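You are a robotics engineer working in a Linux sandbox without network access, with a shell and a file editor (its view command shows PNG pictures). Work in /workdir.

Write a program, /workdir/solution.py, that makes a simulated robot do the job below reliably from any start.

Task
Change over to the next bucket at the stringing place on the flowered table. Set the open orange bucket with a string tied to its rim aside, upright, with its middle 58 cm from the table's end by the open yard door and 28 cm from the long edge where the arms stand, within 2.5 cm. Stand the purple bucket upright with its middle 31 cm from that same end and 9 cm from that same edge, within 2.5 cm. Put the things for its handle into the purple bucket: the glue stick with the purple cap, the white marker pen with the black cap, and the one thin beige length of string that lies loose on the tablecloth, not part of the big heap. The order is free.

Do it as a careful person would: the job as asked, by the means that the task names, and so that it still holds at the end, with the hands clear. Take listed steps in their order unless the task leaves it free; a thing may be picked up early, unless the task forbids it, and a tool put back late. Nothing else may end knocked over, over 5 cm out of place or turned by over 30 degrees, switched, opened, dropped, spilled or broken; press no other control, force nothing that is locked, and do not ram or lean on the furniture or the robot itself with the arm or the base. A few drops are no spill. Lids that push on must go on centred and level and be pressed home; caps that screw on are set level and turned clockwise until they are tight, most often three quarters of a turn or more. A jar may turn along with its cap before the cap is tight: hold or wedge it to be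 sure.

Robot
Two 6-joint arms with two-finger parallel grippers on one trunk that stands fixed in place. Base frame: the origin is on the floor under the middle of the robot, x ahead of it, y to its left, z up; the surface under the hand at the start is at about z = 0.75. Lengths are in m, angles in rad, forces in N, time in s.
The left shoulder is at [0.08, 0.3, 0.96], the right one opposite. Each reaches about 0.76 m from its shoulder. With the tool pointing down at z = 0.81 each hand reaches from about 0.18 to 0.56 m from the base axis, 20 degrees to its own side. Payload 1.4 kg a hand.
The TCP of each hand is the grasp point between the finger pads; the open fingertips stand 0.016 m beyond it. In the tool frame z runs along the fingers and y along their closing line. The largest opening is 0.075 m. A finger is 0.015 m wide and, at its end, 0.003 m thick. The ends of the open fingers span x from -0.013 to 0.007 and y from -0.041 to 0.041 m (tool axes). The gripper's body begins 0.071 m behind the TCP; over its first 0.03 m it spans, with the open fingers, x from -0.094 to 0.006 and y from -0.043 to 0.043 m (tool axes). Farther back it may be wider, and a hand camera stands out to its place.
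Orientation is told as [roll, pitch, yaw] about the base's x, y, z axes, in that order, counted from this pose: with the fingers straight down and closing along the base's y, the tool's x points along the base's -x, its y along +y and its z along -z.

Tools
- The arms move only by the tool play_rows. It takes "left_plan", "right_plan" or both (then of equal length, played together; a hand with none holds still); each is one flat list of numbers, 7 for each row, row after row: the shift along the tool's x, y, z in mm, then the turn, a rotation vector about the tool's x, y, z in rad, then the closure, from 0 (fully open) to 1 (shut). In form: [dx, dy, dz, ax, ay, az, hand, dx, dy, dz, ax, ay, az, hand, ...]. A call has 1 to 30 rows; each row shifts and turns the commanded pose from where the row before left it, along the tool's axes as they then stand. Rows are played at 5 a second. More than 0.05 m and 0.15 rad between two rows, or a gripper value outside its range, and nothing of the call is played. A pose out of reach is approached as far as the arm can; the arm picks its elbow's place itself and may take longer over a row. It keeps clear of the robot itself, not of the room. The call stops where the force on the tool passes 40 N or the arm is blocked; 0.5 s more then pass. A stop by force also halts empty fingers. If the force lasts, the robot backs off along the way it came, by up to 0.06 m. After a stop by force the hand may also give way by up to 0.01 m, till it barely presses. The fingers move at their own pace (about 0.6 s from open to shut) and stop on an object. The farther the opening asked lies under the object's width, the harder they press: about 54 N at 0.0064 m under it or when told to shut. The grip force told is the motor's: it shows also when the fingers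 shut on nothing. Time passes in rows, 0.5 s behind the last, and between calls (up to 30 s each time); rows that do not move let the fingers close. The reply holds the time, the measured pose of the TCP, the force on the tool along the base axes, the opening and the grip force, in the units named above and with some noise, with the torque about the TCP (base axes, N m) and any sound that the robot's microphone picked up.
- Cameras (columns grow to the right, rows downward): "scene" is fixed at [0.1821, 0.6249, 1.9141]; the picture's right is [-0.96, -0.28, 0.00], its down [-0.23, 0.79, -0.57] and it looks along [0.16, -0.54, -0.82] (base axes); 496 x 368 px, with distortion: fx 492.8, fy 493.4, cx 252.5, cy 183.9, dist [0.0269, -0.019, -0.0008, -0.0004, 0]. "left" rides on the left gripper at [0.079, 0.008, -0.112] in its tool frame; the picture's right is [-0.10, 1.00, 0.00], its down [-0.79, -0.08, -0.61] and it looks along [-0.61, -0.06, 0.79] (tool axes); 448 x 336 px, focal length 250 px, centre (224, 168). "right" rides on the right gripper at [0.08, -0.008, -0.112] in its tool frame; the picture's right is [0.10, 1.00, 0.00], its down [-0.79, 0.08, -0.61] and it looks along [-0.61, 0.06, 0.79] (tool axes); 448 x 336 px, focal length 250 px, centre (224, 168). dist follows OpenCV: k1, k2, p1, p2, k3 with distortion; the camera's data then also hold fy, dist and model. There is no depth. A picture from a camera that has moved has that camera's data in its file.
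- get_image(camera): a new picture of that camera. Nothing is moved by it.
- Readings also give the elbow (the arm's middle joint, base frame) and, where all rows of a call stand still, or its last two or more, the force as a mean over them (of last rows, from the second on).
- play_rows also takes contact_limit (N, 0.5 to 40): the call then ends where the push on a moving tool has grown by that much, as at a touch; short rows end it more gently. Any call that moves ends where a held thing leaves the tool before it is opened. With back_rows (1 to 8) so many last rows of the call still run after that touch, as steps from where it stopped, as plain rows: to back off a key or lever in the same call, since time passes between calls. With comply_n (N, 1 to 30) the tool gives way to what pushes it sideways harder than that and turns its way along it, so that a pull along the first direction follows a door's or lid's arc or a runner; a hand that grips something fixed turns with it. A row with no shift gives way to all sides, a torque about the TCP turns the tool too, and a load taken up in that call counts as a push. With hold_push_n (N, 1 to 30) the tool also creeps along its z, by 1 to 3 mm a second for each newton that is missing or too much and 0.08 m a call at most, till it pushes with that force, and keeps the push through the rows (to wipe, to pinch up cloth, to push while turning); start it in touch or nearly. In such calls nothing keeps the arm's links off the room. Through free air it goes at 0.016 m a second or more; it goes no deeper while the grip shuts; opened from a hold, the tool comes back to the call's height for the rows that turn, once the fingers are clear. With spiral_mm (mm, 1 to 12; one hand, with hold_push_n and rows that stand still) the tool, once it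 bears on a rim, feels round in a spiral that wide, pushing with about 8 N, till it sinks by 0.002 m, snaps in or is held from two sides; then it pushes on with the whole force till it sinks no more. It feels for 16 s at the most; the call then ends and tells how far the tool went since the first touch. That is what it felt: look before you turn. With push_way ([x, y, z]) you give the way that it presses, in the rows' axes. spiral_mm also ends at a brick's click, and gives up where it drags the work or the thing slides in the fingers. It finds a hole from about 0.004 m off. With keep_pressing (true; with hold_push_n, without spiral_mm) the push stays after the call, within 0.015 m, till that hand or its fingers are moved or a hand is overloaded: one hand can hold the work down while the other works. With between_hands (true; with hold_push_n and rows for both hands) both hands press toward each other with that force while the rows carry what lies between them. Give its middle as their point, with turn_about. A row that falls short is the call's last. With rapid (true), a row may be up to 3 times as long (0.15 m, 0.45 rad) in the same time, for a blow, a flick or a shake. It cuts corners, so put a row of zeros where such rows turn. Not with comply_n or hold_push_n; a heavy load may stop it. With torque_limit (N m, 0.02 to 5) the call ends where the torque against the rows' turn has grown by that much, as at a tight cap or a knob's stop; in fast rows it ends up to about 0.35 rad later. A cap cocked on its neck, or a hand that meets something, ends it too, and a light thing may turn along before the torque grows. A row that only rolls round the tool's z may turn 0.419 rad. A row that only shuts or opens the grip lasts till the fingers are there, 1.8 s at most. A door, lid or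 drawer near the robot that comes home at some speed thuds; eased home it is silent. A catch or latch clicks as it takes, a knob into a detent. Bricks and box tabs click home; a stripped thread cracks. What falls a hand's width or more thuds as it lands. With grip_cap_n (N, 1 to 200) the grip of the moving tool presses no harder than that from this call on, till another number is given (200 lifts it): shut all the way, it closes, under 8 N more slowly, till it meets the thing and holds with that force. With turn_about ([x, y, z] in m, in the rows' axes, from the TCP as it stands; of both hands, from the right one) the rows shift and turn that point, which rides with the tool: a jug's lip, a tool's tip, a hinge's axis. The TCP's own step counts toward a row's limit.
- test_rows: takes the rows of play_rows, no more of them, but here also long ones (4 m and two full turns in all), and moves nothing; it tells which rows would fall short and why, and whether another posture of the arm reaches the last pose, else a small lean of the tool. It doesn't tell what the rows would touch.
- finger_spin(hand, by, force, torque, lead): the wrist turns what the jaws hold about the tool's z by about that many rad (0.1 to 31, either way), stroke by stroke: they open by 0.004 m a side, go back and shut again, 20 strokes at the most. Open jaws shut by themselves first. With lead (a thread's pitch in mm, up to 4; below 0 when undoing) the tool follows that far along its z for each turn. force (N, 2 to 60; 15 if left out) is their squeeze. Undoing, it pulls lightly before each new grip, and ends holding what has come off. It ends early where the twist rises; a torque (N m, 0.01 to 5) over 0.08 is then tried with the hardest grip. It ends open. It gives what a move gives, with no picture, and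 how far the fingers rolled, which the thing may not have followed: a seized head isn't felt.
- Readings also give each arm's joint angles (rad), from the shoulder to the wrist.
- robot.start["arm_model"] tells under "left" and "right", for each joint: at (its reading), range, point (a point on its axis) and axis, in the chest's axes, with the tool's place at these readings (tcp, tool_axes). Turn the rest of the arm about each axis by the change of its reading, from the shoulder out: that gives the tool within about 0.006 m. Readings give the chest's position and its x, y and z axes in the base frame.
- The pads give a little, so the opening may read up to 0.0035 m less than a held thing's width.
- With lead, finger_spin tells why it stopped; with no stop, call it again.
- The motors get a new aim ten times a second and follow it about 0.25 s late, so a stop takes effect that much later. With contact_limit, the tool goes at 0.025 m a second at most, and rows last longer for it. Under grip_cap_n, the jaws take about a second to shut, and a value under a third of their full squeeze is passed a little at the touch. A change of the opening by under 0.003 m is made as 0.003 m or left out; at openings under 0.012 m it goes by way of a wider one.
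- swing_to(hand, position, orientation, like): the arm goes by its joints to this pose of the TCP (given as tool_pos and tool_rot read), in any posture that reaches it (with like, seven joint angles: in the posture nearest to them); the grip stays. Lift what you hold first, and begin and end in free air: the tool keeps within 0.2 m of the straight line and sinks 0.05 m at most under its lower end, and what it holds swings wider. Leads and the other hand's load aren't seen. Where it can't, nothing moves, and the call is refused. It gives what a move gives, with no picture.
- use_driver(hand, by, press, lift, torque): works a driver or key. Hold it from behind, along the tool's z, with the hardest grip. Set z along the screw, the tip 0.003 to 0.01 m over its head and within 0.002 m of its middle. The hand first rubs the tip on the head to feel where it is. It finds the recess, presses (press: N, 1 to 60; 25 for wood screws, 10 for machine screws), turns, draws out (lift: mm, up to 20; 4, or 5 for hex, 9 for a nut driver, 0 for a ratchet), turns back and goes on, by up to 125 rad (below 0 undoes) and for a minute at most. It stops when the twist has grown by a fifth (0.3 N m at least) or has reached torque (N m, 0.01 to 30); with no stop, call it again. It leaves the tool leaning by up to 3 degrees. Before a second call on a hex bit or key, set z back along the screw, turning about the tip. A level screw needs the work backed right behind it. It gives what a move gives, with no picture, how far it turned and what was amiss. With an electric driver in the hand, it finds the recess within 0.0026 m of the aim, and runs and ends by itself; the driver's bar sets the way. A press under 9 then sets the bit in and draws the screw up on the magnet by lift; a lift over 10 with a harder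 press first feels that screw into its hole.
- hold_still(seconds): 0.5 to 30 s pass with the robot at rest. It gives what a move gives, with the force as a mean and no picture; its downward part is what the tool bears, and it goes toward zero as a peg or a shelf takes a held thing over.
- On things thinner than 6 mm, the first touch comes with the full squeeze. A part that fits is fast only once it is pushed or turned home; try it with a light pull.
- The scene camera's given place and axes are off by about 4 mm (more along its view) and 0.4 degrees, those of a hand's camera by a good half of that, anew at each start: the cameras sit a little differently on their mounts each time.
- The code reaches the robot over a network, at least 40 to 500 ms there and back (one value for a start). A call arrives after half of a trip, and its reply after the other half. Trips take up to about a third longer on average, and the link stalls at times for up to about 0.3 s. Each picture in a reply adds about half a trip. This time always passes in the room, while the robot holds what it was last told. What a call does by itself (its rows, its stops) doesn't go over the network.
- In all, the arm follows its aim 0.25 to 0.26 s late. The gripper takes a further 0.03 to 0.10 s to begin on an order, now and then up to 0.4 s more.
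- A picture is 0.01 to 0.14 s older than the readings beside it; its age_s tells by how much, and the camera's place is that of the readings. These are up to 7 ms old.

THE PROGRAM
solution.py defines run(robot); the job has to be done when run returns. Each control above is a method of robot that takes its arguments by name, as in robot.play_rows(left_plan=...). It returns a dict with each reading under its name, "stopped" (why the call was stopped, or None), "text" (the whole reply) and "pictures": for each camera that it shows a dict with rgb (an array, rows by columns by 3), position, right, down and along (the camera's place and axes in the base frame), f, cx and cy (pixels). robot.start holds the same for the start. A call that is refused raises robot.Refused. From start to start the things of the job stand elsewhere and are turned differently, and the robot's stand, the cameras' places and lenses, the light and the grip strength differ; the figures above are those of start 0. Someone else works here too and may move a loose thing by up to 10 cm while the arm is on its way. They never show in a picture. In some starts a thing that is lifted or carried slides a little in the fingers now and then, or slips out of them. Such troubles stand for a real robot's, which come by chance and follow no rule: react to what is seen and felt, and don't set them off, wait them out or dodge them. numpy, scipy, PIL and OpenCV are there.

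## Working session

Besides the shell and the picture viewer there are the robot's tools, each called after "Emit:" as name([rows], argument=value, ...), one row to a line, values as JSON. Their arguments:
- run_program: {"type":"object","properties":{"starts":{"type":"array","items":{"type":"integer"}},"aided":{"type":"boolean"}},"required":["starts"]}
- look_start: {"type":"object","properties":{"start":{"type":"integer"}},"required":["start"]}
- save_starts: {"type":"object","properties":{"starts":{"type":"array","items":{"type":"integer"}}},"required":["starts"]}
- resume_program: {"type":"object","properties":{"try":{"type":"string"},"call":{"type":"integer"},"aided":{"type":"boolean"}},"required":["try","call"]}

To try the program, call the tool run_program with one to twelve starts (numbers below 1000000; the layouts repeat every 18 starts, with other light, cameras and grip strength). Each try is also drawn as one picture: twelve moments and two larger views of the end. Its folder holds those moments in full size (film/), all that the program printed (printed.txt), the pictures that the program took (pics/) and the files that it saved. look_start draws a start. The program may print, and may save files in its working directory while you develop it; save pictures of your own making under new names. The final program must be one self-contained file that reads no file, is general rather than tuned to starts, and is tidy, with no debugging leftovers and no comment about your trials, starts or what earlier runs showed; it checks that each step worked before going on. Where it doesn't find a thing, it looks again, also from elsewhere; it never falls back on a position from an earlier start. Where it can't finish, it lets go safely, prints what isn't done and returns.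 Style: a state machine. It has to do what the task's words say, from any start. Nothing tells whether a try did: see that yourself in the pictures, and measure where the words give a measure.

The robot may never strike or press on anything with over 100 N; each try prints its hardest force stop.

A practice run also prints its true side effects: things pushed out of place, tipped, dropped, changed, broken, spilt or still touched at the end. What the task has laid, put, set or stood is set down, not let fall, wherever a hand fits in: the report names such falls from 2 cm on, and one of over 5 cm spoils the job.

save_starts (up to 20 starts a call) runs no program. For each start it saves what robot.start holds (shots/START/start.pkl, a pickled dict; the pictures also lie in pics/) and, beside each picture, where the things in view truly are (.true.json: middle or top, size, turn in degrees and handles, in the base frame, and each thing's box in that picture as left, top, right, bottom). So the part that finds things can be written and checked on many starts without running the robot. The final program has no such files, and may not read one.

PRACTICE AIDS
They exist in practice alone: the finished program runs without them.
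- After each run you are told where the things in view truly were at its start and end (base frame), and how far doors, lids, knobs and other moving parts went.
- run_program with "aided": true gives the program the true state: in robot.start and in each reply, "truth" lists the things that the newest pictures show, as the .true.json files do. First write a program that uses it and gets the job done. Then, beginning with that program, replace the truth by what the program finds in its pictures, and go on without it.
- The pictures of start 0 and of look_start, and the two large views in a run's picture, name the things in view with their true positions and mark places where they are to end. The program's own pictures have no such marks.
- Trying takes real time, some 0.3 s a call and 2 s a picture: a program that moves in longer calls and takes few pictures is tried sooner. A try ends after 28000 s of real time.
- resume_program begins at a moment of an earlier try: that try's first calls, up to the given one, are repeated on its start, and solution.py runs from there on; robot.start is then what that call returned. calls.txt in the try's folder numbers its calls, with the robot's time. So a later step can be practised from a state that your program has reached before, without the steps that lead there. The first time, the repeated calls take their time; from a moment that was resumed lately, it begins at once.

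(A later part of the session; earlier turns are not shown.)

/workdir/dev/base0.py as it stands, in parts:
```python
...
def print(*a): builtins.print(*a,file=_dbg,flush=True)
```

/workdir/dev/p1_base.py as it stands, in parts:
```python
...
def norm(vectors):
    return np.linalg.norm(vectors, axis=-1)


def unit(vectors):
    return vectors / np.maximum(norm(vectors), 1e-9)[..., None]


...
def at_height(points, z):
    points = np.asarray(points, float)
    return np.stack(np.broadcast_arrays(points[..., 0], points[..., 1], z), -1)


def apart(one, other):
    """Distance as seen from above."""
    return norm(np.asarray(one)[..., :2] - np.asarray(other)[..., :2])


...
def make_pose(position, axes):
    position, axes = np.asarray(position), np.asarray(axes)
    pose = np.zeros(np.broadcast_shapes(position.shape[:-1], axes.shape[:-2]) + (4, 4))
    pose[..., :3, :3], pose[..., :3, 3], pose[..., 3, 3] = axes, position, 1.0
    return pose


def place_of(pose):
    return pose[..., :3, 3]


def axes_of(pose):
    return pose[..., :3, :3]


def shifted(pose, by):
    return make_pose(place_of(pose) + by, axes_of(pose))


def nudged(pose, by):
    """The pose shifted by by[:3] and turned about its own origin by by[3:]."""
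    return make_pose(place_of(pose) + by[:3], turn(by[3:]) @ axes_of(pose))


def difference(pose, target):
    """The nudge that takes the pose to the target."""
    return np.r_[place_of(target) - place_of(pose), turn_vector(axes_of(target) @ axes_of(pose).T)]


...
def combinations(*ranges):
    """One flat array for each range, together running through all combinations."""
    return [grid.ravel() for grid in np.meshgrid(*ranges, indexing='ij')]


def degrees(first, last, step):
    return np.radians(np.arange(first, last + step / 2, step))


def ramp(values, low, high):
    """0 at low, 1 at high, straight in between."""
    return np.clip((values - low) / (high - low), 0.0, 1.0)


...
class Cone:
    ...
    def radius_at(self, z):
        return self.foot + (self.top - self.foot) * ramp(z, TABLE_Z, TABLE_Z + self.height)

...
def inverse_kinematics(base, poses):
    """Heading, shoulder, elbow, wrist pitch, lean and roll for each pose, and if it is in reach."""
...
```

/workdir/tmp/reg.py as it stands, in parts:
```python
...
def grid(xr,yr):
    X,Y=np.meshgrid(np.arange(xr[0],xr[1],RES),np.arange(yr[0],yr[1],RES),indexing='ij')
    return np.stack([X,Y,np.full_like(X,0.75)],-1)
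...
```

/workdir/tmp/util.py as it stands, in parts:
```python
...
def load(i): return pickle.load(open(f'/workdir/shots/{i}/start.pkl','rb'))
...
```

```bash
cd /workdir; cat > dev/p2_pictures.py <<'E'
# ---------------------------------------------------------------------------------- pictures

class Grid:
    """A level raster; rows run along x and columns along y."""

    def __init__(self, low, high, pitch):
        self.low, self.pitch = np.array(low[:2], float), pitch
        self.shape = tuple(np.ceil((np.array(high[:2]) - self.low) / pitch).astype(int))

    @classmethod
    def around(cls, point, reach, pitch):
        return cls(point[:2] - reach, point[:2] + reach, pitch)

    def points(self, cells, z=TABLE_Z):
        return at_height(self.low + np.asarray(cells) * self.pitch, z)

    def all_points(self, z=TABLE_Z):
        return self.points(np.moveaxis(np.indices(self.shape), 0, -1), z)

    def cell(self, point):
        cell = np.round((point[:2] - self.low) / self.pitch).astype(int)
        return tuple(np.clip(cell, 0, np.array(self.shape) - 1))


WORK_AREA = Grid((0.1, -0.75), (1.0, 0.65), 0.002)


def smooth(image, sigma):
    return cv2.GaussianBlur(np.asarray(image, np.float32), (0, 0), sigma)


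def peak_of(scores):
    """Place of the highest score, to a fraction of a cell; None if it lies on the border."""
    i, j = np.unravel_index(scores.argmax(), scores.shape)
    if not (0 < i < scores.shape[0] - 1 and 0 < j < scores.shape[1] - 1):
        return None
    lines = np.array([scores[i - 1:i + 2, j], scores[i, j - 1:j + 2]])
    curvature = np.minimum(lines[:, 0] - 2 * lines[:, 1] + lines[:, 2], -1e-9)
    return (i, j) + 0.5 * (lines[:, 0] - lines[:, 2]) / curvature


class Picture:
    """An undistorted picture with its camera's pose, and its colours freed from their cast.

    red is about 0.6 on the cloth's ground and near 0 on white, grey and black things. blue is 0 on
    the cloth, positive on purple, negative on beige and orange. light is 0 on the cloth's ground.
    """

    def __init__(self, data, cast):
        rgb = np.ascontiguousarray(data['rgb'], np.uint8)
        self.lens = np.array([[data['f'], 0.0, data['cx']],
                              [0.0, data.get('fy', data['f']), data['cy']], [0.0, 0.0, 1.0]])
        self.camera = make_pose(data['position'],
                                np.column_stack([data['right'], data['down'], data['along']]))
        self.valid = np.ones(rgb.shape[:2], bool)
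        if data.get('dist') is not None:
            maps = cv2.initUndistortRectifyMap(self.lens, np.array(data['dist'], float), None,
                                               self.lens, rgb.shape[1::-1], cv2.CV_32FC1)
            rgb = cv2.remap(rgb, *maps, cv2.INTER_CUBIC, borderMode=cv2.BORDER_REPLICATE)
            self.valid = cv2.remap(np.float32(self.valid), *maps, cv2.INTER_LINEAR) > 0.99
        logs = np.log(smooth(rgb, 0.6) + 4)
        red = logs[..., 0] - logs[..., 1]
        blue = logs[..., 2] - logs[..., 1] - 0.18 * red
        self.ground = (red > 0.36) & (red < 1.0) & (np.abs(blue) < 0.22) & (logs[..., 0] > 3.5)
        self.cast = cast
        if self.ground.mean() > 0.03:
            self.cast = (np.percentile(red[self.ground], 65) - 0.6, np.median(blue[self.ground]),
                         np.median(logs[..., 0][self.ground]))
        self.red, self.blue, self.light = (
            np.float32(value - part) for value, part in zip((red, blue, logs[..., 0]), self.cast))

    @property
    def eye(self):
        return place_of(self.camera)

    def project(self, points):
        seen = (points - self.eye) @ axes_of(self.camera) @ self.lens.T
        return seen[..., :2] / np.maximum(seen[..., 2:], 1e-3)

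    def rays(self, pixels=None):
        if pixels is None:
            pixels = np.moveaxis(np.indices(self.valid.shape)[::-1], 0, -1)
        return at_height(pixels, 1.0) @ (axes_of(self.camera) @ np.linalg.inv(self.lens)).T

    def hit(self, rays, z):
        """Where the rays meet a level plane."""
        return self.eye + rays * ((z - self.eye[2]) / np.minimum(rays[..., 2:], -1e-3))

    def sample(self, image, points):
        """The image's values where these points show; 0 outside the picture."""
        pixels = np.moveaxis(self.project(points)[..., ::-1], -1, 0)
        return ndimage.map_coordinates(np.float32(image), pixels, order=1)

    def top_view(self, image, grid, z=TABLE_Z):
        plane = np.column_stack([(0, grid.pitch, 0), (grid.pitch, 0, 0),
                                 at_height(grid.low, z) - self.eye])
        return cv2.warpPerspective(np.float32(image), self.lens @ axes_of(self.camera).T @ plane,
                                   (int(grid.shape[1]), int(grid.shape[0])),
                                   flags=cv2.INTER_LINEAR | cv2.WARP_INVERSE_MAP)

    def steep(self, slope):
        """Pixels that show something other than the hand and look down at least this steeply."""
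        return self.valid & (unit(self.rays())[..., 2] < -np.sin(slope))

    def covered_by(self, cones):
        """Pixels that show one of these cones."""
        rays = self.rays()[::2, ::2]
        covered = np.zeros(rays.shape[:2], np.uint8)
        for cone in cones:
            for z in TABLE_Z + np.linspace(0.0, cone.height, 7):
                covered |= apart(self.hit(rays, z), cone.centre) < cone.radius_at(z) + 0.004
        return cv2.resize(covered, self.valid.shape[::-1]) > 0

    def outline(self, points, image, value=1):
        """Paints the convex outline of the points into the image."""
        pixels = np.clip(self.project(points), -2000, 2000)
        cv2.fillConvexPoly(image, cv2.convexHull(np.int32(pixels * 16)), value, shift=4)

    def whiteness(self):
        return (ramp(self.red, 0.3, 0.16) * ramp(np.abs(self.blue), 0.26, 0.15)
                * ramp(self.light, -1.0, -0.6))

    def blackness(self):
        return ramp(self.light, -0.65, -1.05) * ramp(self.red, 0.42, 0.25)

    def purpleness(self):
        return ramp(self.blue, 0.15, 0.3) * ramp(self.red, 0.05, 0.2)

    def orangeness(self):
        return ramp(self.blue, -0.3, -0.5) * ramp(self.red, 0.5, 0.75)

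    def beigeness(self):
        return (ramp(self.blue, -0.17, -0.3) * ramp(self.red, 0.6, 0.48)
                * ramp(self.red, 0.05, 0.14))


class ClothMap:
    """The tablecloth's pattern from above, as the scene camera has seen it."""

    PATCH = 12

    def __init__(self):
        self.pattern = np.zeros(WORK_AREA.shape, np.float32)
        self.known = np.zeros(WORK_AREA.shape, bool)

    def add(self, picture):
        ground = picture.top_view(picture.ground & picture.valid, WORK_AREA)
        fresh = ~self.known
        self.pattern[fresh] = picture.top_view(picture.red, WORK_AREA)[fresh]
        self.known |= cv2.erode(np.uint8(cv2.blur(ground, (15, 15)) > 0.2), np.ones((15, 15))) > 0

    def matches(self, picture, search):
        """Pairs of places: where patches of the picture seem to lie, and where they do lie."""
        half, wide = self.PATCH, self.PATCH + search
        view = picture.top_view(smooth(picture.red, 1.0), WORK_AREA)
        size = (2 * half + 1,) * 2
        usable = ((cv2.blur(picture.top_view(picture.steep(0.35), WORK_AREA), size) > 0.99)
                  & (cv2.blur(picture.top_view(picture.ground, WORK_AREA), size) > 0.3))
        seeming, true = [], []
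        for i, j in np.argwhere(usable[wide:-wide:8, wide:-wide:8]) * 8 + wide:
            patch = view[i - half:i + half + 1, j - half:j + half + 1]
            if patch.std() < 0.03:
                continue
            scores = cv2.matchTemplate(self.pattern[i - wide:i + wide + 1, j - wide:j + wide + 1],
                                       patch, cv2.TM_CCOEFF_NORMED)
            peak = peak_of(scores)
            if peak is not None and scores.max() > 0.75:
                seeming.append((i, j))
                true.append(peak + (i - search, j - search))
        return [WORK_AREA.points(np.reshape(cells, (-1, 2))) for cells in (seeming, true)]

    def locate(self, picture, tool, mount):
        """The tool's true pose, from a guess and its camera's picture; None if that tells none."""
        def misses(nudge):
            camera = nudged(tool, nudge) @ mount
            rays = sights @ axes_of(camera).T
            spots = place_of(camera) + rays * (TABLE_Z - place_of(camera)[2]) / rays[:, 2:]
            return (spots - true)[:, :2]

        def residuals(nudge):
            return np.r_[misses(nudge).ravel(), 0.1 * nudge[:3], 0.015 * nudge[3:]]

        nudge = np.zeros(6)
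        for search, scales in ((24, (0.02, 0.006, 0.002)), (8, (0.002,)), (4, (0.001,))):
            picture.camera = nudged(tool, nudge) @ mount
            seeming, true = self.matches(picture, search)
            if len(true) < 12:
                return None
            sights = (seeming - picture.eye) @ axes_of(picture.camera)
            for scale in scales:
                nudge = least_squares(residuals, nudge, loss='cauchy', f_scale=scale,
                                      x_scale=[0.01] * 3 + [0.05] * 3).x
        agreeing = true[norm(misses(nudge)) < 0.002, :2]
        if len(agreeing) < max(12, 0.4 * len(true)) or norm(agreeing.std(0)) < 0.035:
            return None
        return nudged(tool, nudge) if norm(nudge[:3]) < 0.04 and norm(nudge[3:]) < 0.2 else None


class Mount:
    """Where a hand camera sits on its tool, refined by how its pictures show the open fingers."""

    # Outline of a finger: x, y beyond half the gap, z, and the way out of the finger in y and z.
    FINGER = np.array([(0.001, 0.0004, 0.016, -1, 0), (-0.006, 0.0, 0.014, -1, 0),
                       (-0.014, 0.0006, 0.008, -1, 0), (-0.025, 0.0011, -0.003, -1, 0),
                       (-0.04, 0.0015, -0.022, -1, 0), (0.005, 0.0043, 0.013, 1, 0),
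                       (0.005, 0.0055, 0.006, 1, 0), (0.005, 0.0069, -0.002, 1, 0),
                       (0.005, 0.0095, -0.012, 1, 0), (0.005, 0.0144, -0.024, 1, 0),
                       (0.005, 0.0188, -0.034, 1, 0), (0.005, 0.002, 0.016, 0, 1.5),
                       (0.005, 0.003, 0.016, 0, 1.5)])
    FINGER_ROOT = np.array([(0.005, 0.035, -0.053), (0.005, 0.0, -0.053), (-0.06, 0.0, -0.05),
                            (-0.06, 0.035, -0.053)])
    RAIL = np.column_stack(combinations((-0.09, 0.003), (-0.05, 0.05), (-0.085, -0.052)))

    def __init__(self, given):
        self.given = given
        across = np.linspace(-0.006, 0.006, 13)
        self.trials = np.column_stack(combinations(across, across, np.linspace(-0.016, 0.016, 27)))
        self.scores = -norm(self.trials / (0.006, 0.006, 0.012))**2

    @property
    def pose(self):
        return shifted(self.given, axes_of(self.given) @ self.trials[self.scores.argmax()])

    @staticmethod
    def on_finger(points, gap, side):
        return (points + (0.0, gap / 2, 0.0)) * (1, side, 1)

    def learn(self, picture, gap):
        picture.camera = self.given
        step = 0.0008 * np.column_stack([np.zeros(len(self.FINGER)), self.FINGER[:, 3:]])
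        shifts = (self.trials @ axes_of(self.given).T)[:, None]
        for side in (-1, 1):
            outside, inside = (
                picture.sample(picture.light, self.on_finger(edge, gap, side) - shifts)
                for edge in (self.FINGER[:, :3] + step, self.FINGER[:, :3] - step))
            self.scores += np.clip(outside - inside, -0.2, 1.0).sum(-1)

    def mask_hand(self, picture, gap):
        picture.camera = self.pose
        hand = np.zeros(picture.valid.shape, np.uint8)
        picture.outline(self.RAIL, hand)
        for side in (-1, 1):
            for part in (self.FINGER[:, :3], np.r_[self.FINGER[(4, 10), :3], self.FINGER_ROOT]):
                picture.outline(self.on_finger(part, gap, side), hand)
        picture.valid &= cv2.dilate(hand, np.ones((9, 9))) == 0


E
cat > tmp/t_reg.py <<'E'
import sys,time,pickle; sys.path.insert(0,'tmp')
for f in('p1_base','p2_pictures'): exec(open(f'dev/{f}.py').read())
def rp(st,h): return make_pose(st[h+'_tool_pos'],Rotation.from_euler('xyz',st[h+'_tool_rot']).as_matrix()@FINGERS_DOWN)
C0=(0,0,4.8)
out=[]
for d in sys.argv[1:]:
    L=pickle.load(open(d+'/log.pkl','rb')); cm=ClothMap()
    for e in L['log'][::-1]:
        if e['cam']=='scene': sp=Picture(e['pic'],C0); cm.add(sp)
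    print(d,np.round(sp.cast,2))
    M={h:Mount(np.linalg.inv(rp(L['start'],h))@Picture(L['start']['pictures'][h],C0).camera) for h in('left','right')}
    err={h:np.zeros(6) for h in M}
    for e in L['log']:
        h=e['cam']
        if h=='scene': continue
        t=time.time(); p=Picture(e['pic'],C0); read=p.camera@np.linalg.inv(M[h].given); gap=e['state'][h+'_finger_gap']
        if gap>0.03: M[h].learn(p,gap)
        M[h].mask_hand(p,gap)
        T=cm.locate(p,nudged(read,err[h]),M[h].pose)
        if T is not None: err[h]=difference(read,T)
        q,_=inverse_kinematics(np.array([.06,.3 if h=='left' else -.3,.96]),read)
        print(h[0],np.round(p.cast,2),'q',np.round(np.degrees(q[[0,5]])),'mount',np.round(M[h].trials[M[h].scores.argmax()]*1000).astype(int),'fail' if T is None else (np.round(err[h][:3]*1000).astype(int).tolist(),np.round(np.degrees(err[h][3:]),1).tolist()),round(time.time()-t,1))
        im=e['pic']['rgb'].copy(); im[~p.valid]=im[~p.valid]//2+np.uint8([0,0,100]); out.append(im[...,::-1])
cv2.imwrite('tmp/s1.png',np.vstack([np.hstack(out[:3]),np.hstack(out[-3:])]))
E
python tmp/t_reg.py runs/004_start4 runs/004_start10 runs/005_start7
```

```text
runs/004_start4 [-0.07 -0.05  5.14]
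r [-0.04 -0.01  4.95] q [19. 19.] mount [-1  0  2] ([-2, -3, 3], [0.3, -2.0, 2.8]) 2.0
r [-0.04 -0.01  4.97] q [21. 20.] mount [-1  0  2] ([-3, -4, 4], [-0.2, -1.8, 2.7]) 1.9
r [-0.03 -0.01  4.98] q [ 24. -36.] mount [-1  0  2] ([0, -1, 1], [0.3, -1.9, 2.7]) 1.0
r [-0.05 -0.03  4.91] q [ 7. 66.] mount [-1  0  2] ([-4, -2, 2], [-0.1, -2.0, 3.0]) 1.0
r [-0.03 -0.01  5.02] q [14.  4.] mount [-1  0  2] ([-3, -6, 4], [-0.8, -2.0, 2.5]) 2.4
r [-0.02 -0.01  4.96] q [13.  9.] mount [-1  0  2] ([11, 0, 25], [0.4, -5.8, 2.9]) 1.7
r [-0.03  0.    5.03] q [14. 12.] mount [-1  0  2] fail 1.3
r [-0.01  0.    4.94] q [ 13. -11.] mount [-1  0  2] ([3, -2, 14], [-0.6, -3.7, 2.6]) 2.3
r [-0.05 -0.01  5.  ] q [35.  4.] mount [-1  0  2] ([-2, -1, 0], [0.2, -1.8, 2.9]) 1.2
l [ 0.   -0.02  5.03] q [3. 3.] mount [ 1  2 -2] ([0, -7, 1], [-0.2, 0.7, 2.1]) 1.4
l [ 0.03 -0.01  5.06] q [7. 7.] mount [ 1  1 -2] ([-1, -7, 0], [-0.7, 0.8, 1.9]) 1.2
l [ 0.02 -0.02  5.06] q [8. 7.] mount [ 1  1 -2] ([0, -7, 1], [-0.7, 0.9, 1.9]) 0.8
l [ 0.01 -0.02  5.05] q [  8. -11.] mount [ 1  1 -2] ([2, -6, -1], [-0.6, 0.5, 1.9]) 0.4
l [ 0.   -0.01  5.15] q [ 13. -37.] mount [ 1  1 -2] ([3, -5, 2], [-0.2, 0.9, 1.9]) 0.5
l [ 0.   -0.02  5.07] q [7. 6.] mount [ 1  1 -2] ([0, -5, 2], [-0.3, 0.7, 2.4]) 1.3
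l [-0.   -0.03  4.98] q [-20.  19.] mount [ 1  1 -2] ([-2, -2, 0], [0.1, 0.8, 2.3]) 1.0
l [-0.   -0.03  4.95] q [-20.  19.] mount [ 1  1 -2] ([-2, -2, 0], [0.0, 0.7, 2.3]) 1.0
l [-0.   -0.04  4.95] q [-20.  19.] mount [ 1  1 -2] ([-2, -2, 0], [0.1, 0.9, 2.3]) 1.0
runs/004_start10 [0.01 0.05 5.08]
r [-0.02  0.01  5.05] q [25. 25.] mount [ 0 -1  6] ([-6, -2, -1], [-0.6, -2.6, -3.2]) 1.6
r [-0.02  0.01  5.09] q [30. 29.] mount [ 0 -1  6] ([-7, -3, 2], [0.3, -2.4, -3.3]) 1.8
r [-0.01  0.01  5.08] q [ 31. -28.] mount [ 0 -1  6] ([-8, -5, 2], [-0.2, -2.1, -3.0]) 1.1
r [-0.03 -0.01  4.92] q [ 9. 68.] mount [ 0 -1  6] ([-4, -5, 1], [-1.6, -2.3, -3.1]) 1.0
r [-0.01  0.01  5.09] q [17.  8.] mount [ 0 -1  6] ([-8, -5, 2], [0.3, -1.9, -3.4]) 2.5
r [-0.    0.01  5.05] q [16. 14.] mount [ 0 -1  6] ([-8, -2, 1], [-0.1, -2.1, -3.1]) 1.2
r [-0.01  0.02  5.13] q [17. 15.] mount [ 0 -1  6] ([-9, -5, 4], [1.2, -1.9, -3.1]) 3.0
r [0.01 0.02 5.07] q [ 19. -47.] mount [ 0 -1  5] ([-8, -4, 0], [-1.1, -1.6, -3.2]) 1.5
r [-0.04  0.01  5.13] q [44. 13.] mount [ 0 -1  5] ([-8, 1, -1], [0.3, -2.0, -3.3]) 1.0
l [0.03 0.05 5.04] q [4. 4.] mount [0 1 1] ([-7, -8, -3], [-1.4, 0.1, 1.3]) 1.6
l [0.04 0.05 5.17] q [10. 10.] mount [0 1 1] ([-6, -9, -3], [-1.7, 0.0, 1.0]) 1.2
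l [0.03 0.05 5.03] q [11. 11.] mount [0 1 1] ([-6, -9, -3], [-1.8, -0.0, 0.9]) 0.7
l [0.03 0.05 5.03] q [11. -8.] mount [0 1 1] ([-5, -9, -2], [-1.8, -0.2, 0.8]) 0.4
l [0.02 0.06 5.21] q [ 18. -32.] mount [0 1 1] ([-5, -8, -2], [-1.5, -0.3, 1.1]) 0.5
l [0.02 0.05 5.04] q [10.  9.] mount [0 1 1] ([-6, -8, -3], [-1.5, -0.1, 1.6]) 1.2
l [0.02 0.04 5.05] q [-27.  13.] mount [0 1 1] ([-4, -7, -1], [-0.2, 2.0, 1.3]) 0.9
l [0.02 0.04 5.  ] q [-27.  13.] mount [0 1 1] ([-9, -5, -1], [-0.7, 1.0, 1.4]) 0.8
l [0.02 0.03 4.97] q [-27.  13.] mount [0 1 1] ([-9, -5, -1], [-0.7, 0.9, 1.4]) 0.7
runs/005_start7 [-0.04 -0.05  5.04]
r [-0.02 -0.05  4.86] q [25. 80.] mount [-1 -2  4] ([-4, 0, 3], [-2.3, -1.4, 2.9]) 0.8
r [-0.   -0.06  4.66] q [25. 81.] mount [-2 -1  0] fail 0.4
r [ 0.01 -0.06  4.63] q [26. 81.] mount [-2 -1  0] ([10, -6, -15], [-3.4, 1.8, 2.3]) 0.6
r [-0.   -0.06  4.65] q [25. 81.] mount [-2 -1  0] ([11, -6, -16], [-3.3, 2.4, 2.8]) 0.6
r [-0.03 -0.05  4.76] q [ 0. 83.] mount [-2 -1  0] ([-10, 4, -2], [-2.9, -1.5, 3.2]) 0.7
r [ 0.04 -0.06  4.85] q [22. 85.] mount [-1 -3  5] ([-9, -2, 5], [-1.8, -1.5, 3.2]) 0.7
r [ 0.05 -0.06  4.79] q [22. 84.] mount [-2 -1  0] fail 0.6
r [ 0.07 -0.06  4.73] q [22. 84.] mount [-2 -1  0] fail 0.7
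r [ 0.06 -0.06  4.76] q [22. 84.] mount [-2 -1  0] ([-5, -1, -1], [-1.7, -1.1, 3.3]) 0.7
r [ 0.06 -0.07  4.82] q [42. 82.] mount [-2 -1  0] ([-4, 3, -3], [-2.2, -2.7, 2.8]) 1.2
l [ 0.13 -0.1   5.08] q [-16. -16.] mount [  2   2 -11] ([1, 4, -1], [-0.8, -0.0, -0.1]) 0.7
l [ 0.1  -0.1   5.15] q [-17. -16.] mount [  2   2 -11] ([0, 4, -1], [-0.7, -0.0, -0.2]) 0.4
l [ 0.1  -0.1   5.18] q [-17. -16.] mount [  2   2 -11] ([0, 3, -2], [-0.5, -0.2, -0.2]) 0.3
l [ 0.11 -0.1   5.17] q [-17. -16.] mount [  2   2 -11] ([0, 4, -2], [-0.6, 0.0, -0.2]) 0.3
l [ 0.11 -0.09  5.19] q [-16. -16.] mount [  2   2 -11] ([0, 3, -1], [-0.7, 0.5, -0.2]) 0.6
l [ 0.13 -0.1   5.1 ] q [-16. -16.] mount [  2   2 -11] ([0, 4, -1], [-0.6, 0.2, -0.1]) 1.1
l [ 0.1  -0.1   4.94] q [-48. -47.] mount [  2   2 -11] ([-5, 1, -2], [0.2, -0.4, -0.1]) 2.2
l [ 0.1  -0.1   4.93] q [-46. -46.] mount [  2   2 -11] ([5, 0, 1], [1.5, 4.1, -0.5]) 0.9
l [ 0.09 -0.1   5.03] q [-46. -46.] mount [  2   2 -11] ([6, 0, 1], [1.6, 4.6, -0.6]) 0.8
l [ 0.09 -0.1   4.97] q [-47. -46.] mount [  2   2 -11] ([-5, 1, -2], [0.2, -0.5, -0.1]) 2.0
```

View /workdir/tmp/s1.png

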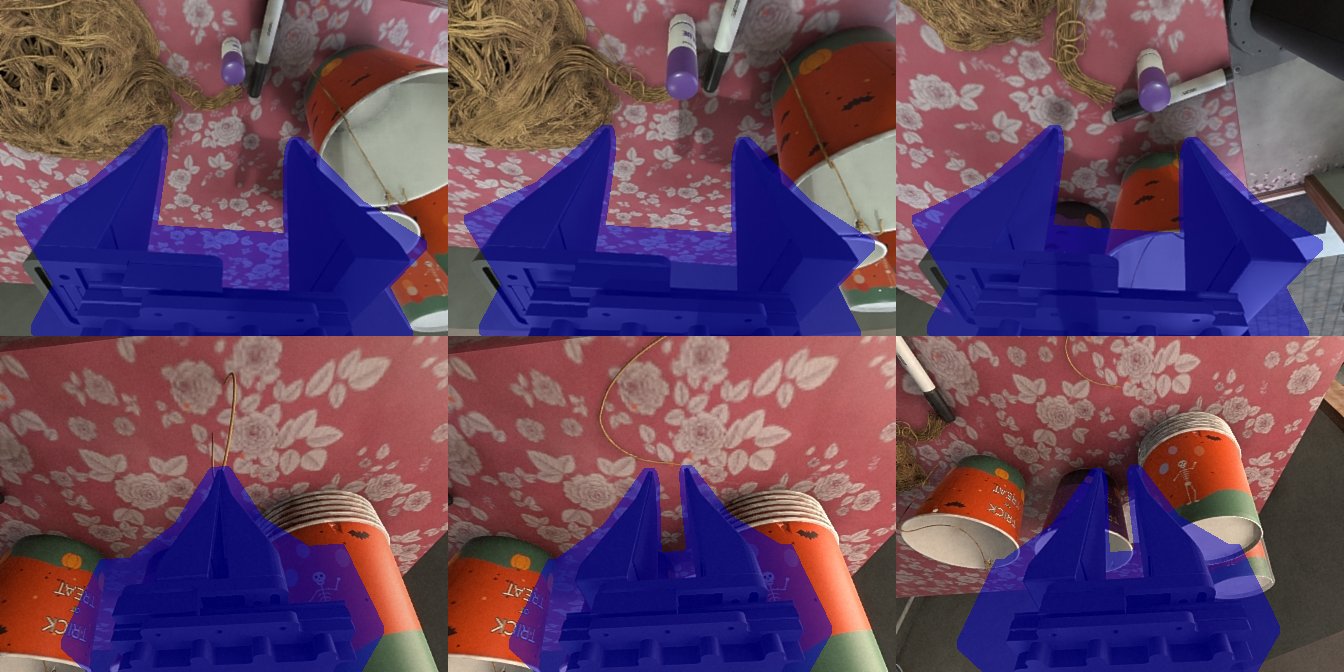

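```bash
cd /workdir; python - <<'E'
s=open('dev/p2_pictures.py').read()
a=s.index("    def matches(self, picture, search):"); b=s.index("class Mount:")
s=s[:a]+'''    def matches(self, picture, usable, search, stride):
        """Pairs of places: where patches of the picture seem to lie, and where they do lie."""
        half, wide = self.PATCH, self.PATCH + search
        view = picture.top_view(smooth(picture.red, 1.0), WORK_AREA)
        size = (2 * half + 1,) * 2
        usable = (self.known & (cv2.blur(picture.top_view(usable, WORK_AREA), size) > 0.99)
                  & (cv2.blur(picture.top_view(picture.ground, WORK_AREA), size) > 0.3))
        seeming, true = [], []
        for i, j in np.argwhere(usable[wide:-wide:stride, wide:-wide:stride]) * stride + wide:
            patch = view[i - half:i + half + 1, j - half:j + half + 1]
            scores = cv2.matchTemplate(self.pattern[i - wide:i + wide + 1, j - wide:j + wide + 1],
                                       patch, cv2.TM_CCOEFF_NORMED)
            peak = peak_of(scores)
            if peak is not None and scores.max() > 0.75 and patch.std() > 0.03:
                seeming.append((i, j))
                true.append(peak + (i - search, j - search))
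        return [WORK_AREA.points(np.reshape(cells, (-1, 2))) for cells in (seeming, true)]

    def locate(self, picture, tool, doubt, mount):
        """The tool's true pose from its camera's picture, or None; tool is a guess within doubt."""
        def misses(nudge):
            camera = nudged(tool, nudge) @ mount
            rays = sights @ axes_of(camera).T
            spots = place_of(camera) + rays * (TABLE_Z - place_of(camera)[2]) / rays[:, 2:]
            return (spots - true)[:, :2]

        def residuals(nudge, scale):
            miss = misses(nudge)
            weight = 1 / np.hypot(1.0, norm(miss) / scale) / 0.003
            return np.r_[(miss * weight[:, None]).ravel(), nudge / doubt]

        nudge = np.zeros(6)
        picture.camera = tool @ mount
        usable = picture.steep(0.45)
        for search, stride, scales in ((24, 10, (0.03, 0.008, 0.003)), (6, 8, (0.003, 0.0015))):
            picture.camera = nudged(tool, nudge) @ mount
            seeming, true = self.matches(picture, usable, search, stride)
            if len(true) < 10:
                return None
            sights = (seeming - picture.eye) @ axes_of(picture.camera)
            for scale in scales:
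                nudge = least_squares(residuals, nudge, args=(scale,), x_scale=doubt).x
        agreeing = true[norm(misses(nudge)) < 0.0025, :2]
        if len(agreeing) < max(12, 0.5 * len(true)) or norm(agreeing.std(0)) < 0.03:
            return None
        return nudged(tool, nudge)


'''+s[b:]
open('dev/p2_pictures.py','w').write(s)
t=open('tmp/t_reg.py').read()
t=t.replace("T=cm.locate(p,nudged(read,err[h]),M[h].pose)","T=cm.locate(p,nudged(read,err[h]),np.repeat((0.004,0.015) if err[h].any() else (0.012,0.06),3),M[h].pose)").replace("gap>0.03","gap>0.07").replace("np.round(p.cast,2),'q',np.round(np.degrees(q[[0,5]])),","")
t=t.replace("    err={h","    for h in M: M[h].learn(Picture(L['start']['pictures'][h],C0),0.075)\n    err={h")
open('tmp/t_reg.py','w').write(t)
E
python tmp/t_reg.py runs/004_start4 runs/004_start17 runs/005_start7 | tr -d ' ' | paste - - 
```

```text
runs/004_start4[-0.07-0.055.14]	rmount[-102]([-1,-3,2],[0.3,-1.9,2.8])0.2
rmount[-102]([-2,-4,3],[-0.3,-1.8,2.7])0.2	rmount[-102]fail0.1
rmount[-102]fail0.1	rmount[-102]([-3,-6,4],[-0.8,-2.0,2.5])0.3
rmount[-102]fail0.2	rmount[-102]([-9,-7,-6],[-1.7,0.1,2.4])0.3
rmount[-102]fail0.2	rmount[-102]fail0.1
lmount[12-4]([-1,-5,-1],[-0.6,0.3,2.0])0.2	lmount[11-2]([-1,-7,-1],[-0.7,0.5,1.9])0.2
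lmount[11-2]([0,-6,-1],[-0.7,0.5,1.9])0.2	lmount[11-2]([2,-6,-1],[-0.7,0.6,1.8])0.2
lmount[11-2]([2,-4,1],[-0.4,0.5,1.9])0.2	lmount[11-2]([0,-5,1],[-0.4,0.6,2.3])0.3
lmount[11-2]([-1,-3,1],[0.2,0.9,2.3])0.2	lmount[11-2]([-1,-3,1],[0.2,0.9,2.3])0.1
lmount[11-2]([-2,-3,0],[0.3,1.0,2.3])0.1	runs/004_start17[-0.1-0.014.83]
rmount[2-10]([9,-3,0],[-0.9,-1.5,-1.0])0.3	rmount[2-10]([10,-4,0],[-0.9,-1.4,-1.1])0.2
rmount[2-10]([9,-3,0],[-0.8,-1.2,-1.0])0.2	rmount[2-10]fail0.1
rmount[2-10]([6,-4,2],[-0.7,-1.3,-1.4])0.2	rmount[2-10]([11,-3,8],[-0.3,-2.4,-0.9])0.2
rmount[2-10]([5,-4,3],[-0.2,-0.9,-1.1])0.2	rmount[2-10]([7,-4,6],[-0.3,-1.9,-0.9])0.3
rmount[2-10]([7,-3,2],[-0.4,-1.2,-1.0])0.2	lmount[104]([8,1,-1],[0.8,-1.0,1.3])0.2
lmount[104]([8,-3,-2],[0.4,-0.9,1.3])0.2	lmount[104]([9,-4,-1],[0.3,-0.8,1.4])0.2
lmount[104]([10,-6,0],[0.3,-0.9,1.4])0.2	lmount[104]([8,-2,0],[0.8,-0.6,1.4])0.2
lmount[104]([9,-1,0],[1.2,-0.6,1.6])0.2	lmount[104]fail0.1
lmount[104]fail0.0	lmount[104]fail0.0
runs/005_start7[-0.04-0.055.04]	rmount[-1-22]([-3,-1,4],[-2.1,-1.2,2.9])0.2
rmount[-1-22]fail0.0	rmount[-1-22]fail0.0
rmount[-1-22]fail0.0	rmount[-1-22]fail0.0
rmount[-1-22]fail0.0	rmount[-1-22]fail0.0
rmount[-1-22]fail0.0	rmount[-1-22]fail0.0
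rmount[-1-22]([-2,1,3],[-1.7,-1.3,2.9])0.2	lmount[21-7]([-1,4,3],[-0.6,0.1,0.1])0.2
lmount[21-7]fail0.0	lmount[21-7]fail0.0
lmount[21-7]fail0.0	lmount[21-7]([-2,3,2],[-0.6,0.1,-0.1])0.1
lmount[21-7]([-2,4,2],[-0.5,0.2,-0.0])0.2	lmount[21-7]([-3,4,2],[-0.3,0.4,-0.1])0.2
lmount[21-7]([-4,3,1],[-0.1,0.4,-0.3])0.1	lmount[21-7]([-3,2,1],[-0.1,0.5,-0.3])0.2
lmount[21-7]([-4,3,3],[-0.1,0.3,-0.2])0.2	
```

```bash
cd /workdir; python - <<'E'
s=open('dev/p2_pictures.py').read()
a=s.index("    def add(self, picture):"); b=s.index("    def matches(")
s=s[:a]+'''    def add(self, picture):
        fresh = ~self.known
        self.pattern[fresh] = picture.top_view(picture.red, WORK_AREA)[fresh]
        self.known |= picture.cloth_from_above()

'''+s[b:]
s=s.replace('''    def steep(self, slope):''','''    def cloth_from_above(self):
        """Cells of the work area where the cloth shows, its flowers included."""
        ground = np.uint8(self.top_view(self.ground & self.valid, WORK_AREA) > 0.5)
        ground = cv2.morphologyEx(ground, cv2.MORPH_OPEN, np.ones((2, 2)))
        disc = cv2.getStructuringElement(cv2.MORPH_ELLIPSE, (33, 33))
        return cv2.morphologyEx(ground, cv2.MORPH_CLOSE, disc) > 0

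    def steep(self, slope):''')
s=s.replace("weight = 1 / np.hypot(1.0, norm(miss) / scale) / 0.003","weight = 1 / np.hypot(1.0, norm(miss) / scale) / (0.0003 * np.sqrt(len(miss) + 30))")
open('dev/p2_pictures.py','w').write(s)
t=open('tmp/t_reg.py').read()
t=t.replace("    print(d,np.round(sp.cast,2))","    print(d,np.round(sp.cast,2)); maps.append(np.clip(cm.pattern*300,0,255).astype('u1')[...,None]*np.uint8([1,1,1])//np.where(cm.known[...,None],1,np.uint8([1,2,2])).astype('u1'))").replace("out=[]","out=[];maps=[]")
t=t[:t.index("cv2.imwrite")]+"cv2.imwrite('tmp/s1.png',np.hstack(maps))\n"
open('tmp/t_reg.py','w').write(t)
E
python tmp/t_reg.py runs/004_start4 runs/004_start17 runs/005_start7 | tr -d ' ' | sed 's/mount\[[^]]*\]//' | paste - - - -
```

```text
runs/004_start4[-0.07-0.055.14]	r([-1,-3,4],[0.3,-1.8,2.8])0.4	r([-3,-4,4],[-0.2,-1.7,2.7])0.4	r([-1,-2,3],[0.1,-1.8,2.9])0.3
r([-4,-2,2],[-0.1,-1.9,3.0])0.3	r([-3,-6,3],[-0.8,-2.0,2.5])0.7	rfail0.6	r([-10,-7,-6],[-1.7,0.1,2.4])0.7
rfail0.6	r([-4,-1,-3],[-0.5,-1.9,3.3])0.3	l([0,-6,0],[-0.4,0.6,2.0])0.5	l([-1,-7,0],[-0.6,0.8,1.9])0.5
l([0,-7,0],[-0.6,0.8,1.9])0.4	l([2,-6,0],[-0.7,0.8,2.0])0.3	l([3,-5,1],[-0.4,0.7,1.9])0.3	l([1,-5,2],[-0.3,0.8,2.3])0.5
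l([-1,-2,1],[0.2,1.0,2.3])0.3	l([-1,-2,1],[0.1,1.0,2.3])0.2	l([-2,-2,1],[0.2,1.1,2.3])0.2	runs/004_start17[-0.1-0.014.83]
r([8,-5,2],[-0.7,-1.5,-0.9])0.5	r([8,-4,2],[-0.5,-1.4,-1.1])0.4	r([7,-5,1],[-0.5,-1.4,-1.0])0.4	r([8,-6,1],[-0.7,-1.4,-0.6])0.3
r([5,-6,3],[-0.3,-1.3,-1.2])0.6	r([11,-4,8],[-0.2,-2.3,-0.8])0.4	r([4,-5,3],[-0.2,-1.0,-1.1])0.6	r([7,-4,7],[-0.2,-1.8,-0.9])0.7
r([7,-3,2],[-0.3,-1.2,-1.0])0.5	l([7,-3,-3],[1.6,-1.2,1.3])0.4	l([8,-5,-3],[1.2,-1.0,1.5])0.3	l([10,-6,-2],[1.2,-0.9,1.8])0.3
l([11,-7,-1],[1.5,-0.7,1.6])0.2	l([9,-5,-1],[1.8,-0.4,1.3])0.2	l([10,-4,-1],[2.0,-0.5,1.6])0.4	lfail0.1
lfail0.0	lfail0.0	runs/005_start7[-0.04-0.055.04]	r([-5,0,3],[-2.2,-1.5,2.9])0.4
r([-5,0,3],[-2.3,-1.6,2.8])0.2	r([-4,0,3],[-2.2,-1.5,2.8])0.3	r([-5,1,3],[-2.1,-1.4,3.0])0.2	r([-8,2,3],[-1.9,-0.8,3.0])0.3
r([-7,1,3],[-2.1,-1.1,3.2])0.2	r([-8,1,3],[-2.3,-1.1,3.1])0.1	r([-7,2,3],[-2.1,-1.1,3.1])0.2	r([-7,2,3],[-2.1,-1.2,3.3])0.2
r([-3,1,2],[-1.9,-1.9,2.9])0.3	l([-1,4,2],[-0.8,0.1,-0.2])0.2	l([-2,4,2],[-0.8,0.2,-0.1])0.1	l([-2,3,2],[-0.8,0.2,-0.2])0.1
l([-2,4,2],[-0.9,0.2,-0.2])0.1	l([-2,3,2],[-0.7,0.3,-0.3])0.2	l([-2,4,2],[-0.6,0.2,-0.2])0.3	l([-3,3,2],[-0.0,0.4,-0.2])0.4
l([-3,2,1],[0.1,0.4,-0.3])0.2	l([-3,2,1],[0.1,0.3,-0.2])0.2	l([-4,2,2],[0.1,0.2,-0.1])0.4	
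```

View /workdir/tmp/s1.png

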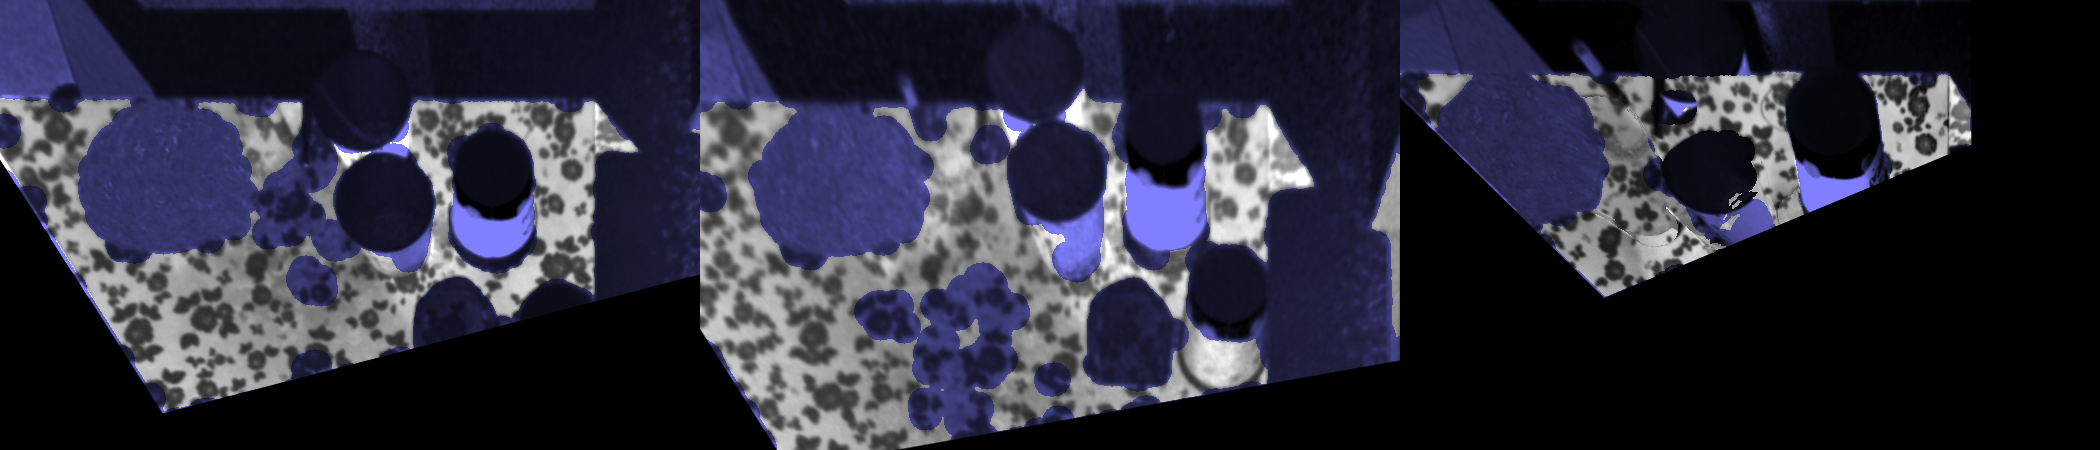

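```bash
cd /workdir; python - <<'E'
s=open('dev/p2_pictures.py').read()
a=s.index("    def cloth_from_above(self):"); b=s.index("    def steep(")
s=s[:a]+s[b:]
s=s.replace("    def add(self, picture):","    def add(self, picture, cones):").replace("self.known |= picture.cloth_from_above()","self.known |= picture.top_view(picture.valid & ~picture.covered_by(cones), WORK_AREA) > 0.99")
s=s.replace("self.ground = (red > 0.36)","self.ground = (red > 0.32)")
open('dev/p2_pictures.py','w').write(s)
E
cat > tmp/t_cls.py <<'E'
import sys,time,pickle; sys.path.insert(0,'tmp')
for f in('p1_base','p2_pictures'): exec(open(f'dev/{f}.py').read())
C0=(0,0,4.8); rows=[]
for d,ks in (('004_start4',(1,2,-1)),('004_start10',(1,2,-1)),('004_start17',(0,2,-1)),('005_start7',(0,17,-1))):
    L=pickle.load(open('runs/'+d+'/log.pkl','rb')); r1=[];r2=[]
    for k in ks:
        e=L['log'][k]; p=Picture(e['pic'],C0)
        cls=np.dstack([p.whiteness()]*3)*np.float32([.8,.8,.8])+p.blackness()[...,None]*np.float32([0,.6,0])+p.purpleness()[...,None]*np.float32([1,0,.7])+p.orangeness()[...,None]*np.float32([0,.3,1])+p.beigeness()[...,None]*np.float32([0,.8,.8])
        a=cv2.resize(e['pic']['rgb'][...,::-1],(336,252)); b=cv2.resize(np.clip(cls*255,0,255).astype('u1'),(336,252)); r1+= [a,b]
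    rows.append(np.hstack(r1))
cv2.imwrite('tmp/s1.png',np.vstack(rows))
crops=[]
for d,k in (('004_start4',2),('004_start10',0),('005_start7',0)):
    L=pickle.load(open('runs/'+d+'/log.pkl','rb')); e=L['log'][k]; p=Picture(e['pic'],C0)
    m=[t for t in e['truth'] if t['name']=='marker pen'][0]; g=Grid.around(np.array(m['centre']),0.1,0.0005)
    im=np.dstack([p.top_view(e['pic']['rgb'][...,c],g,0.759) for c in (2,1,0)]).astype('u1')
    for i in range(0,400,20): im[i,:10]=255
    crops.append(im); print(m,[t for t in e['truth'] if t['name']=='glue stick'])
cv2.imwrite('tmp/s2.png',np.hstack(crops))
E
python tmp/t_cls.py
```

```text
{'name': 'marker pen', 'centre': [0.37, -0.13, 0.759], 'size': [0.135, 0.02, 0.018], 'yaw': 0.0, 'tilt': 0, 'foot_top_z': [0.75, 0.768]} [{'name': 'glue stick', 'centre': [0.379, -0.171, 0.798], 'size': [0.025, 0.024, 0.097], 'yaw': -123.0, 'tilt': 0, 'foot_top_z': [0.75, 0.847]}]
{'name': 'marker pen', 'centre': [0.281, -0.129, 0.759], 'size': [0.135, 0.02, 0.018], 'yaw': 180.0, 'tilt': 0, 'foot_top_z': [0.75, 0.768]} [{'name': 'glue stick', 'centre': [0.218, -0.2, 0.798], 'size': [0.025, 0.024, 0.097], 'yaw': 66.0, 'tilt': 0, 'foot_top_z': [0.75, 0.847]}]
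{'name': 'marker pen', 'centre': [0.32, -0.23, 0.759], 'size': [0.135, 0.02, 0.018], 'yaw': 0.0, 'tilt': 0, 'foot_top_z': [0.75, 0.768]} [{'name': 'glue stick', 'centre': [0.307, -0.308, 0.798], 'size': [0.025, 0.024, 0.097], 'yaw': -134.0, 'tilt': 0, 'foot_top_z': [0.75, 0.847]}]Traceback (most recent call last):
  File "/workdir/tmp/t_cls.py", line 19, in <module>
    cv2.imwrite('tmp/s2.png',np.hstack(crops))
                             ~~~~~~~~~^^^^^^^
    return _nx.concatenate(arrs, 1, dtype=dtype, casting=casting)
           ~~~~~~~~~~~~~~~^^^^^^^^^^^^^^^^^^^^^^^^^^^^^^^^^^^^^^^
ValueError: all the input array dimensions except for the concatenation axis must match exactly, but along dimension 0, the array at index 0 has size 400 and the array at index 2 has size 401
```

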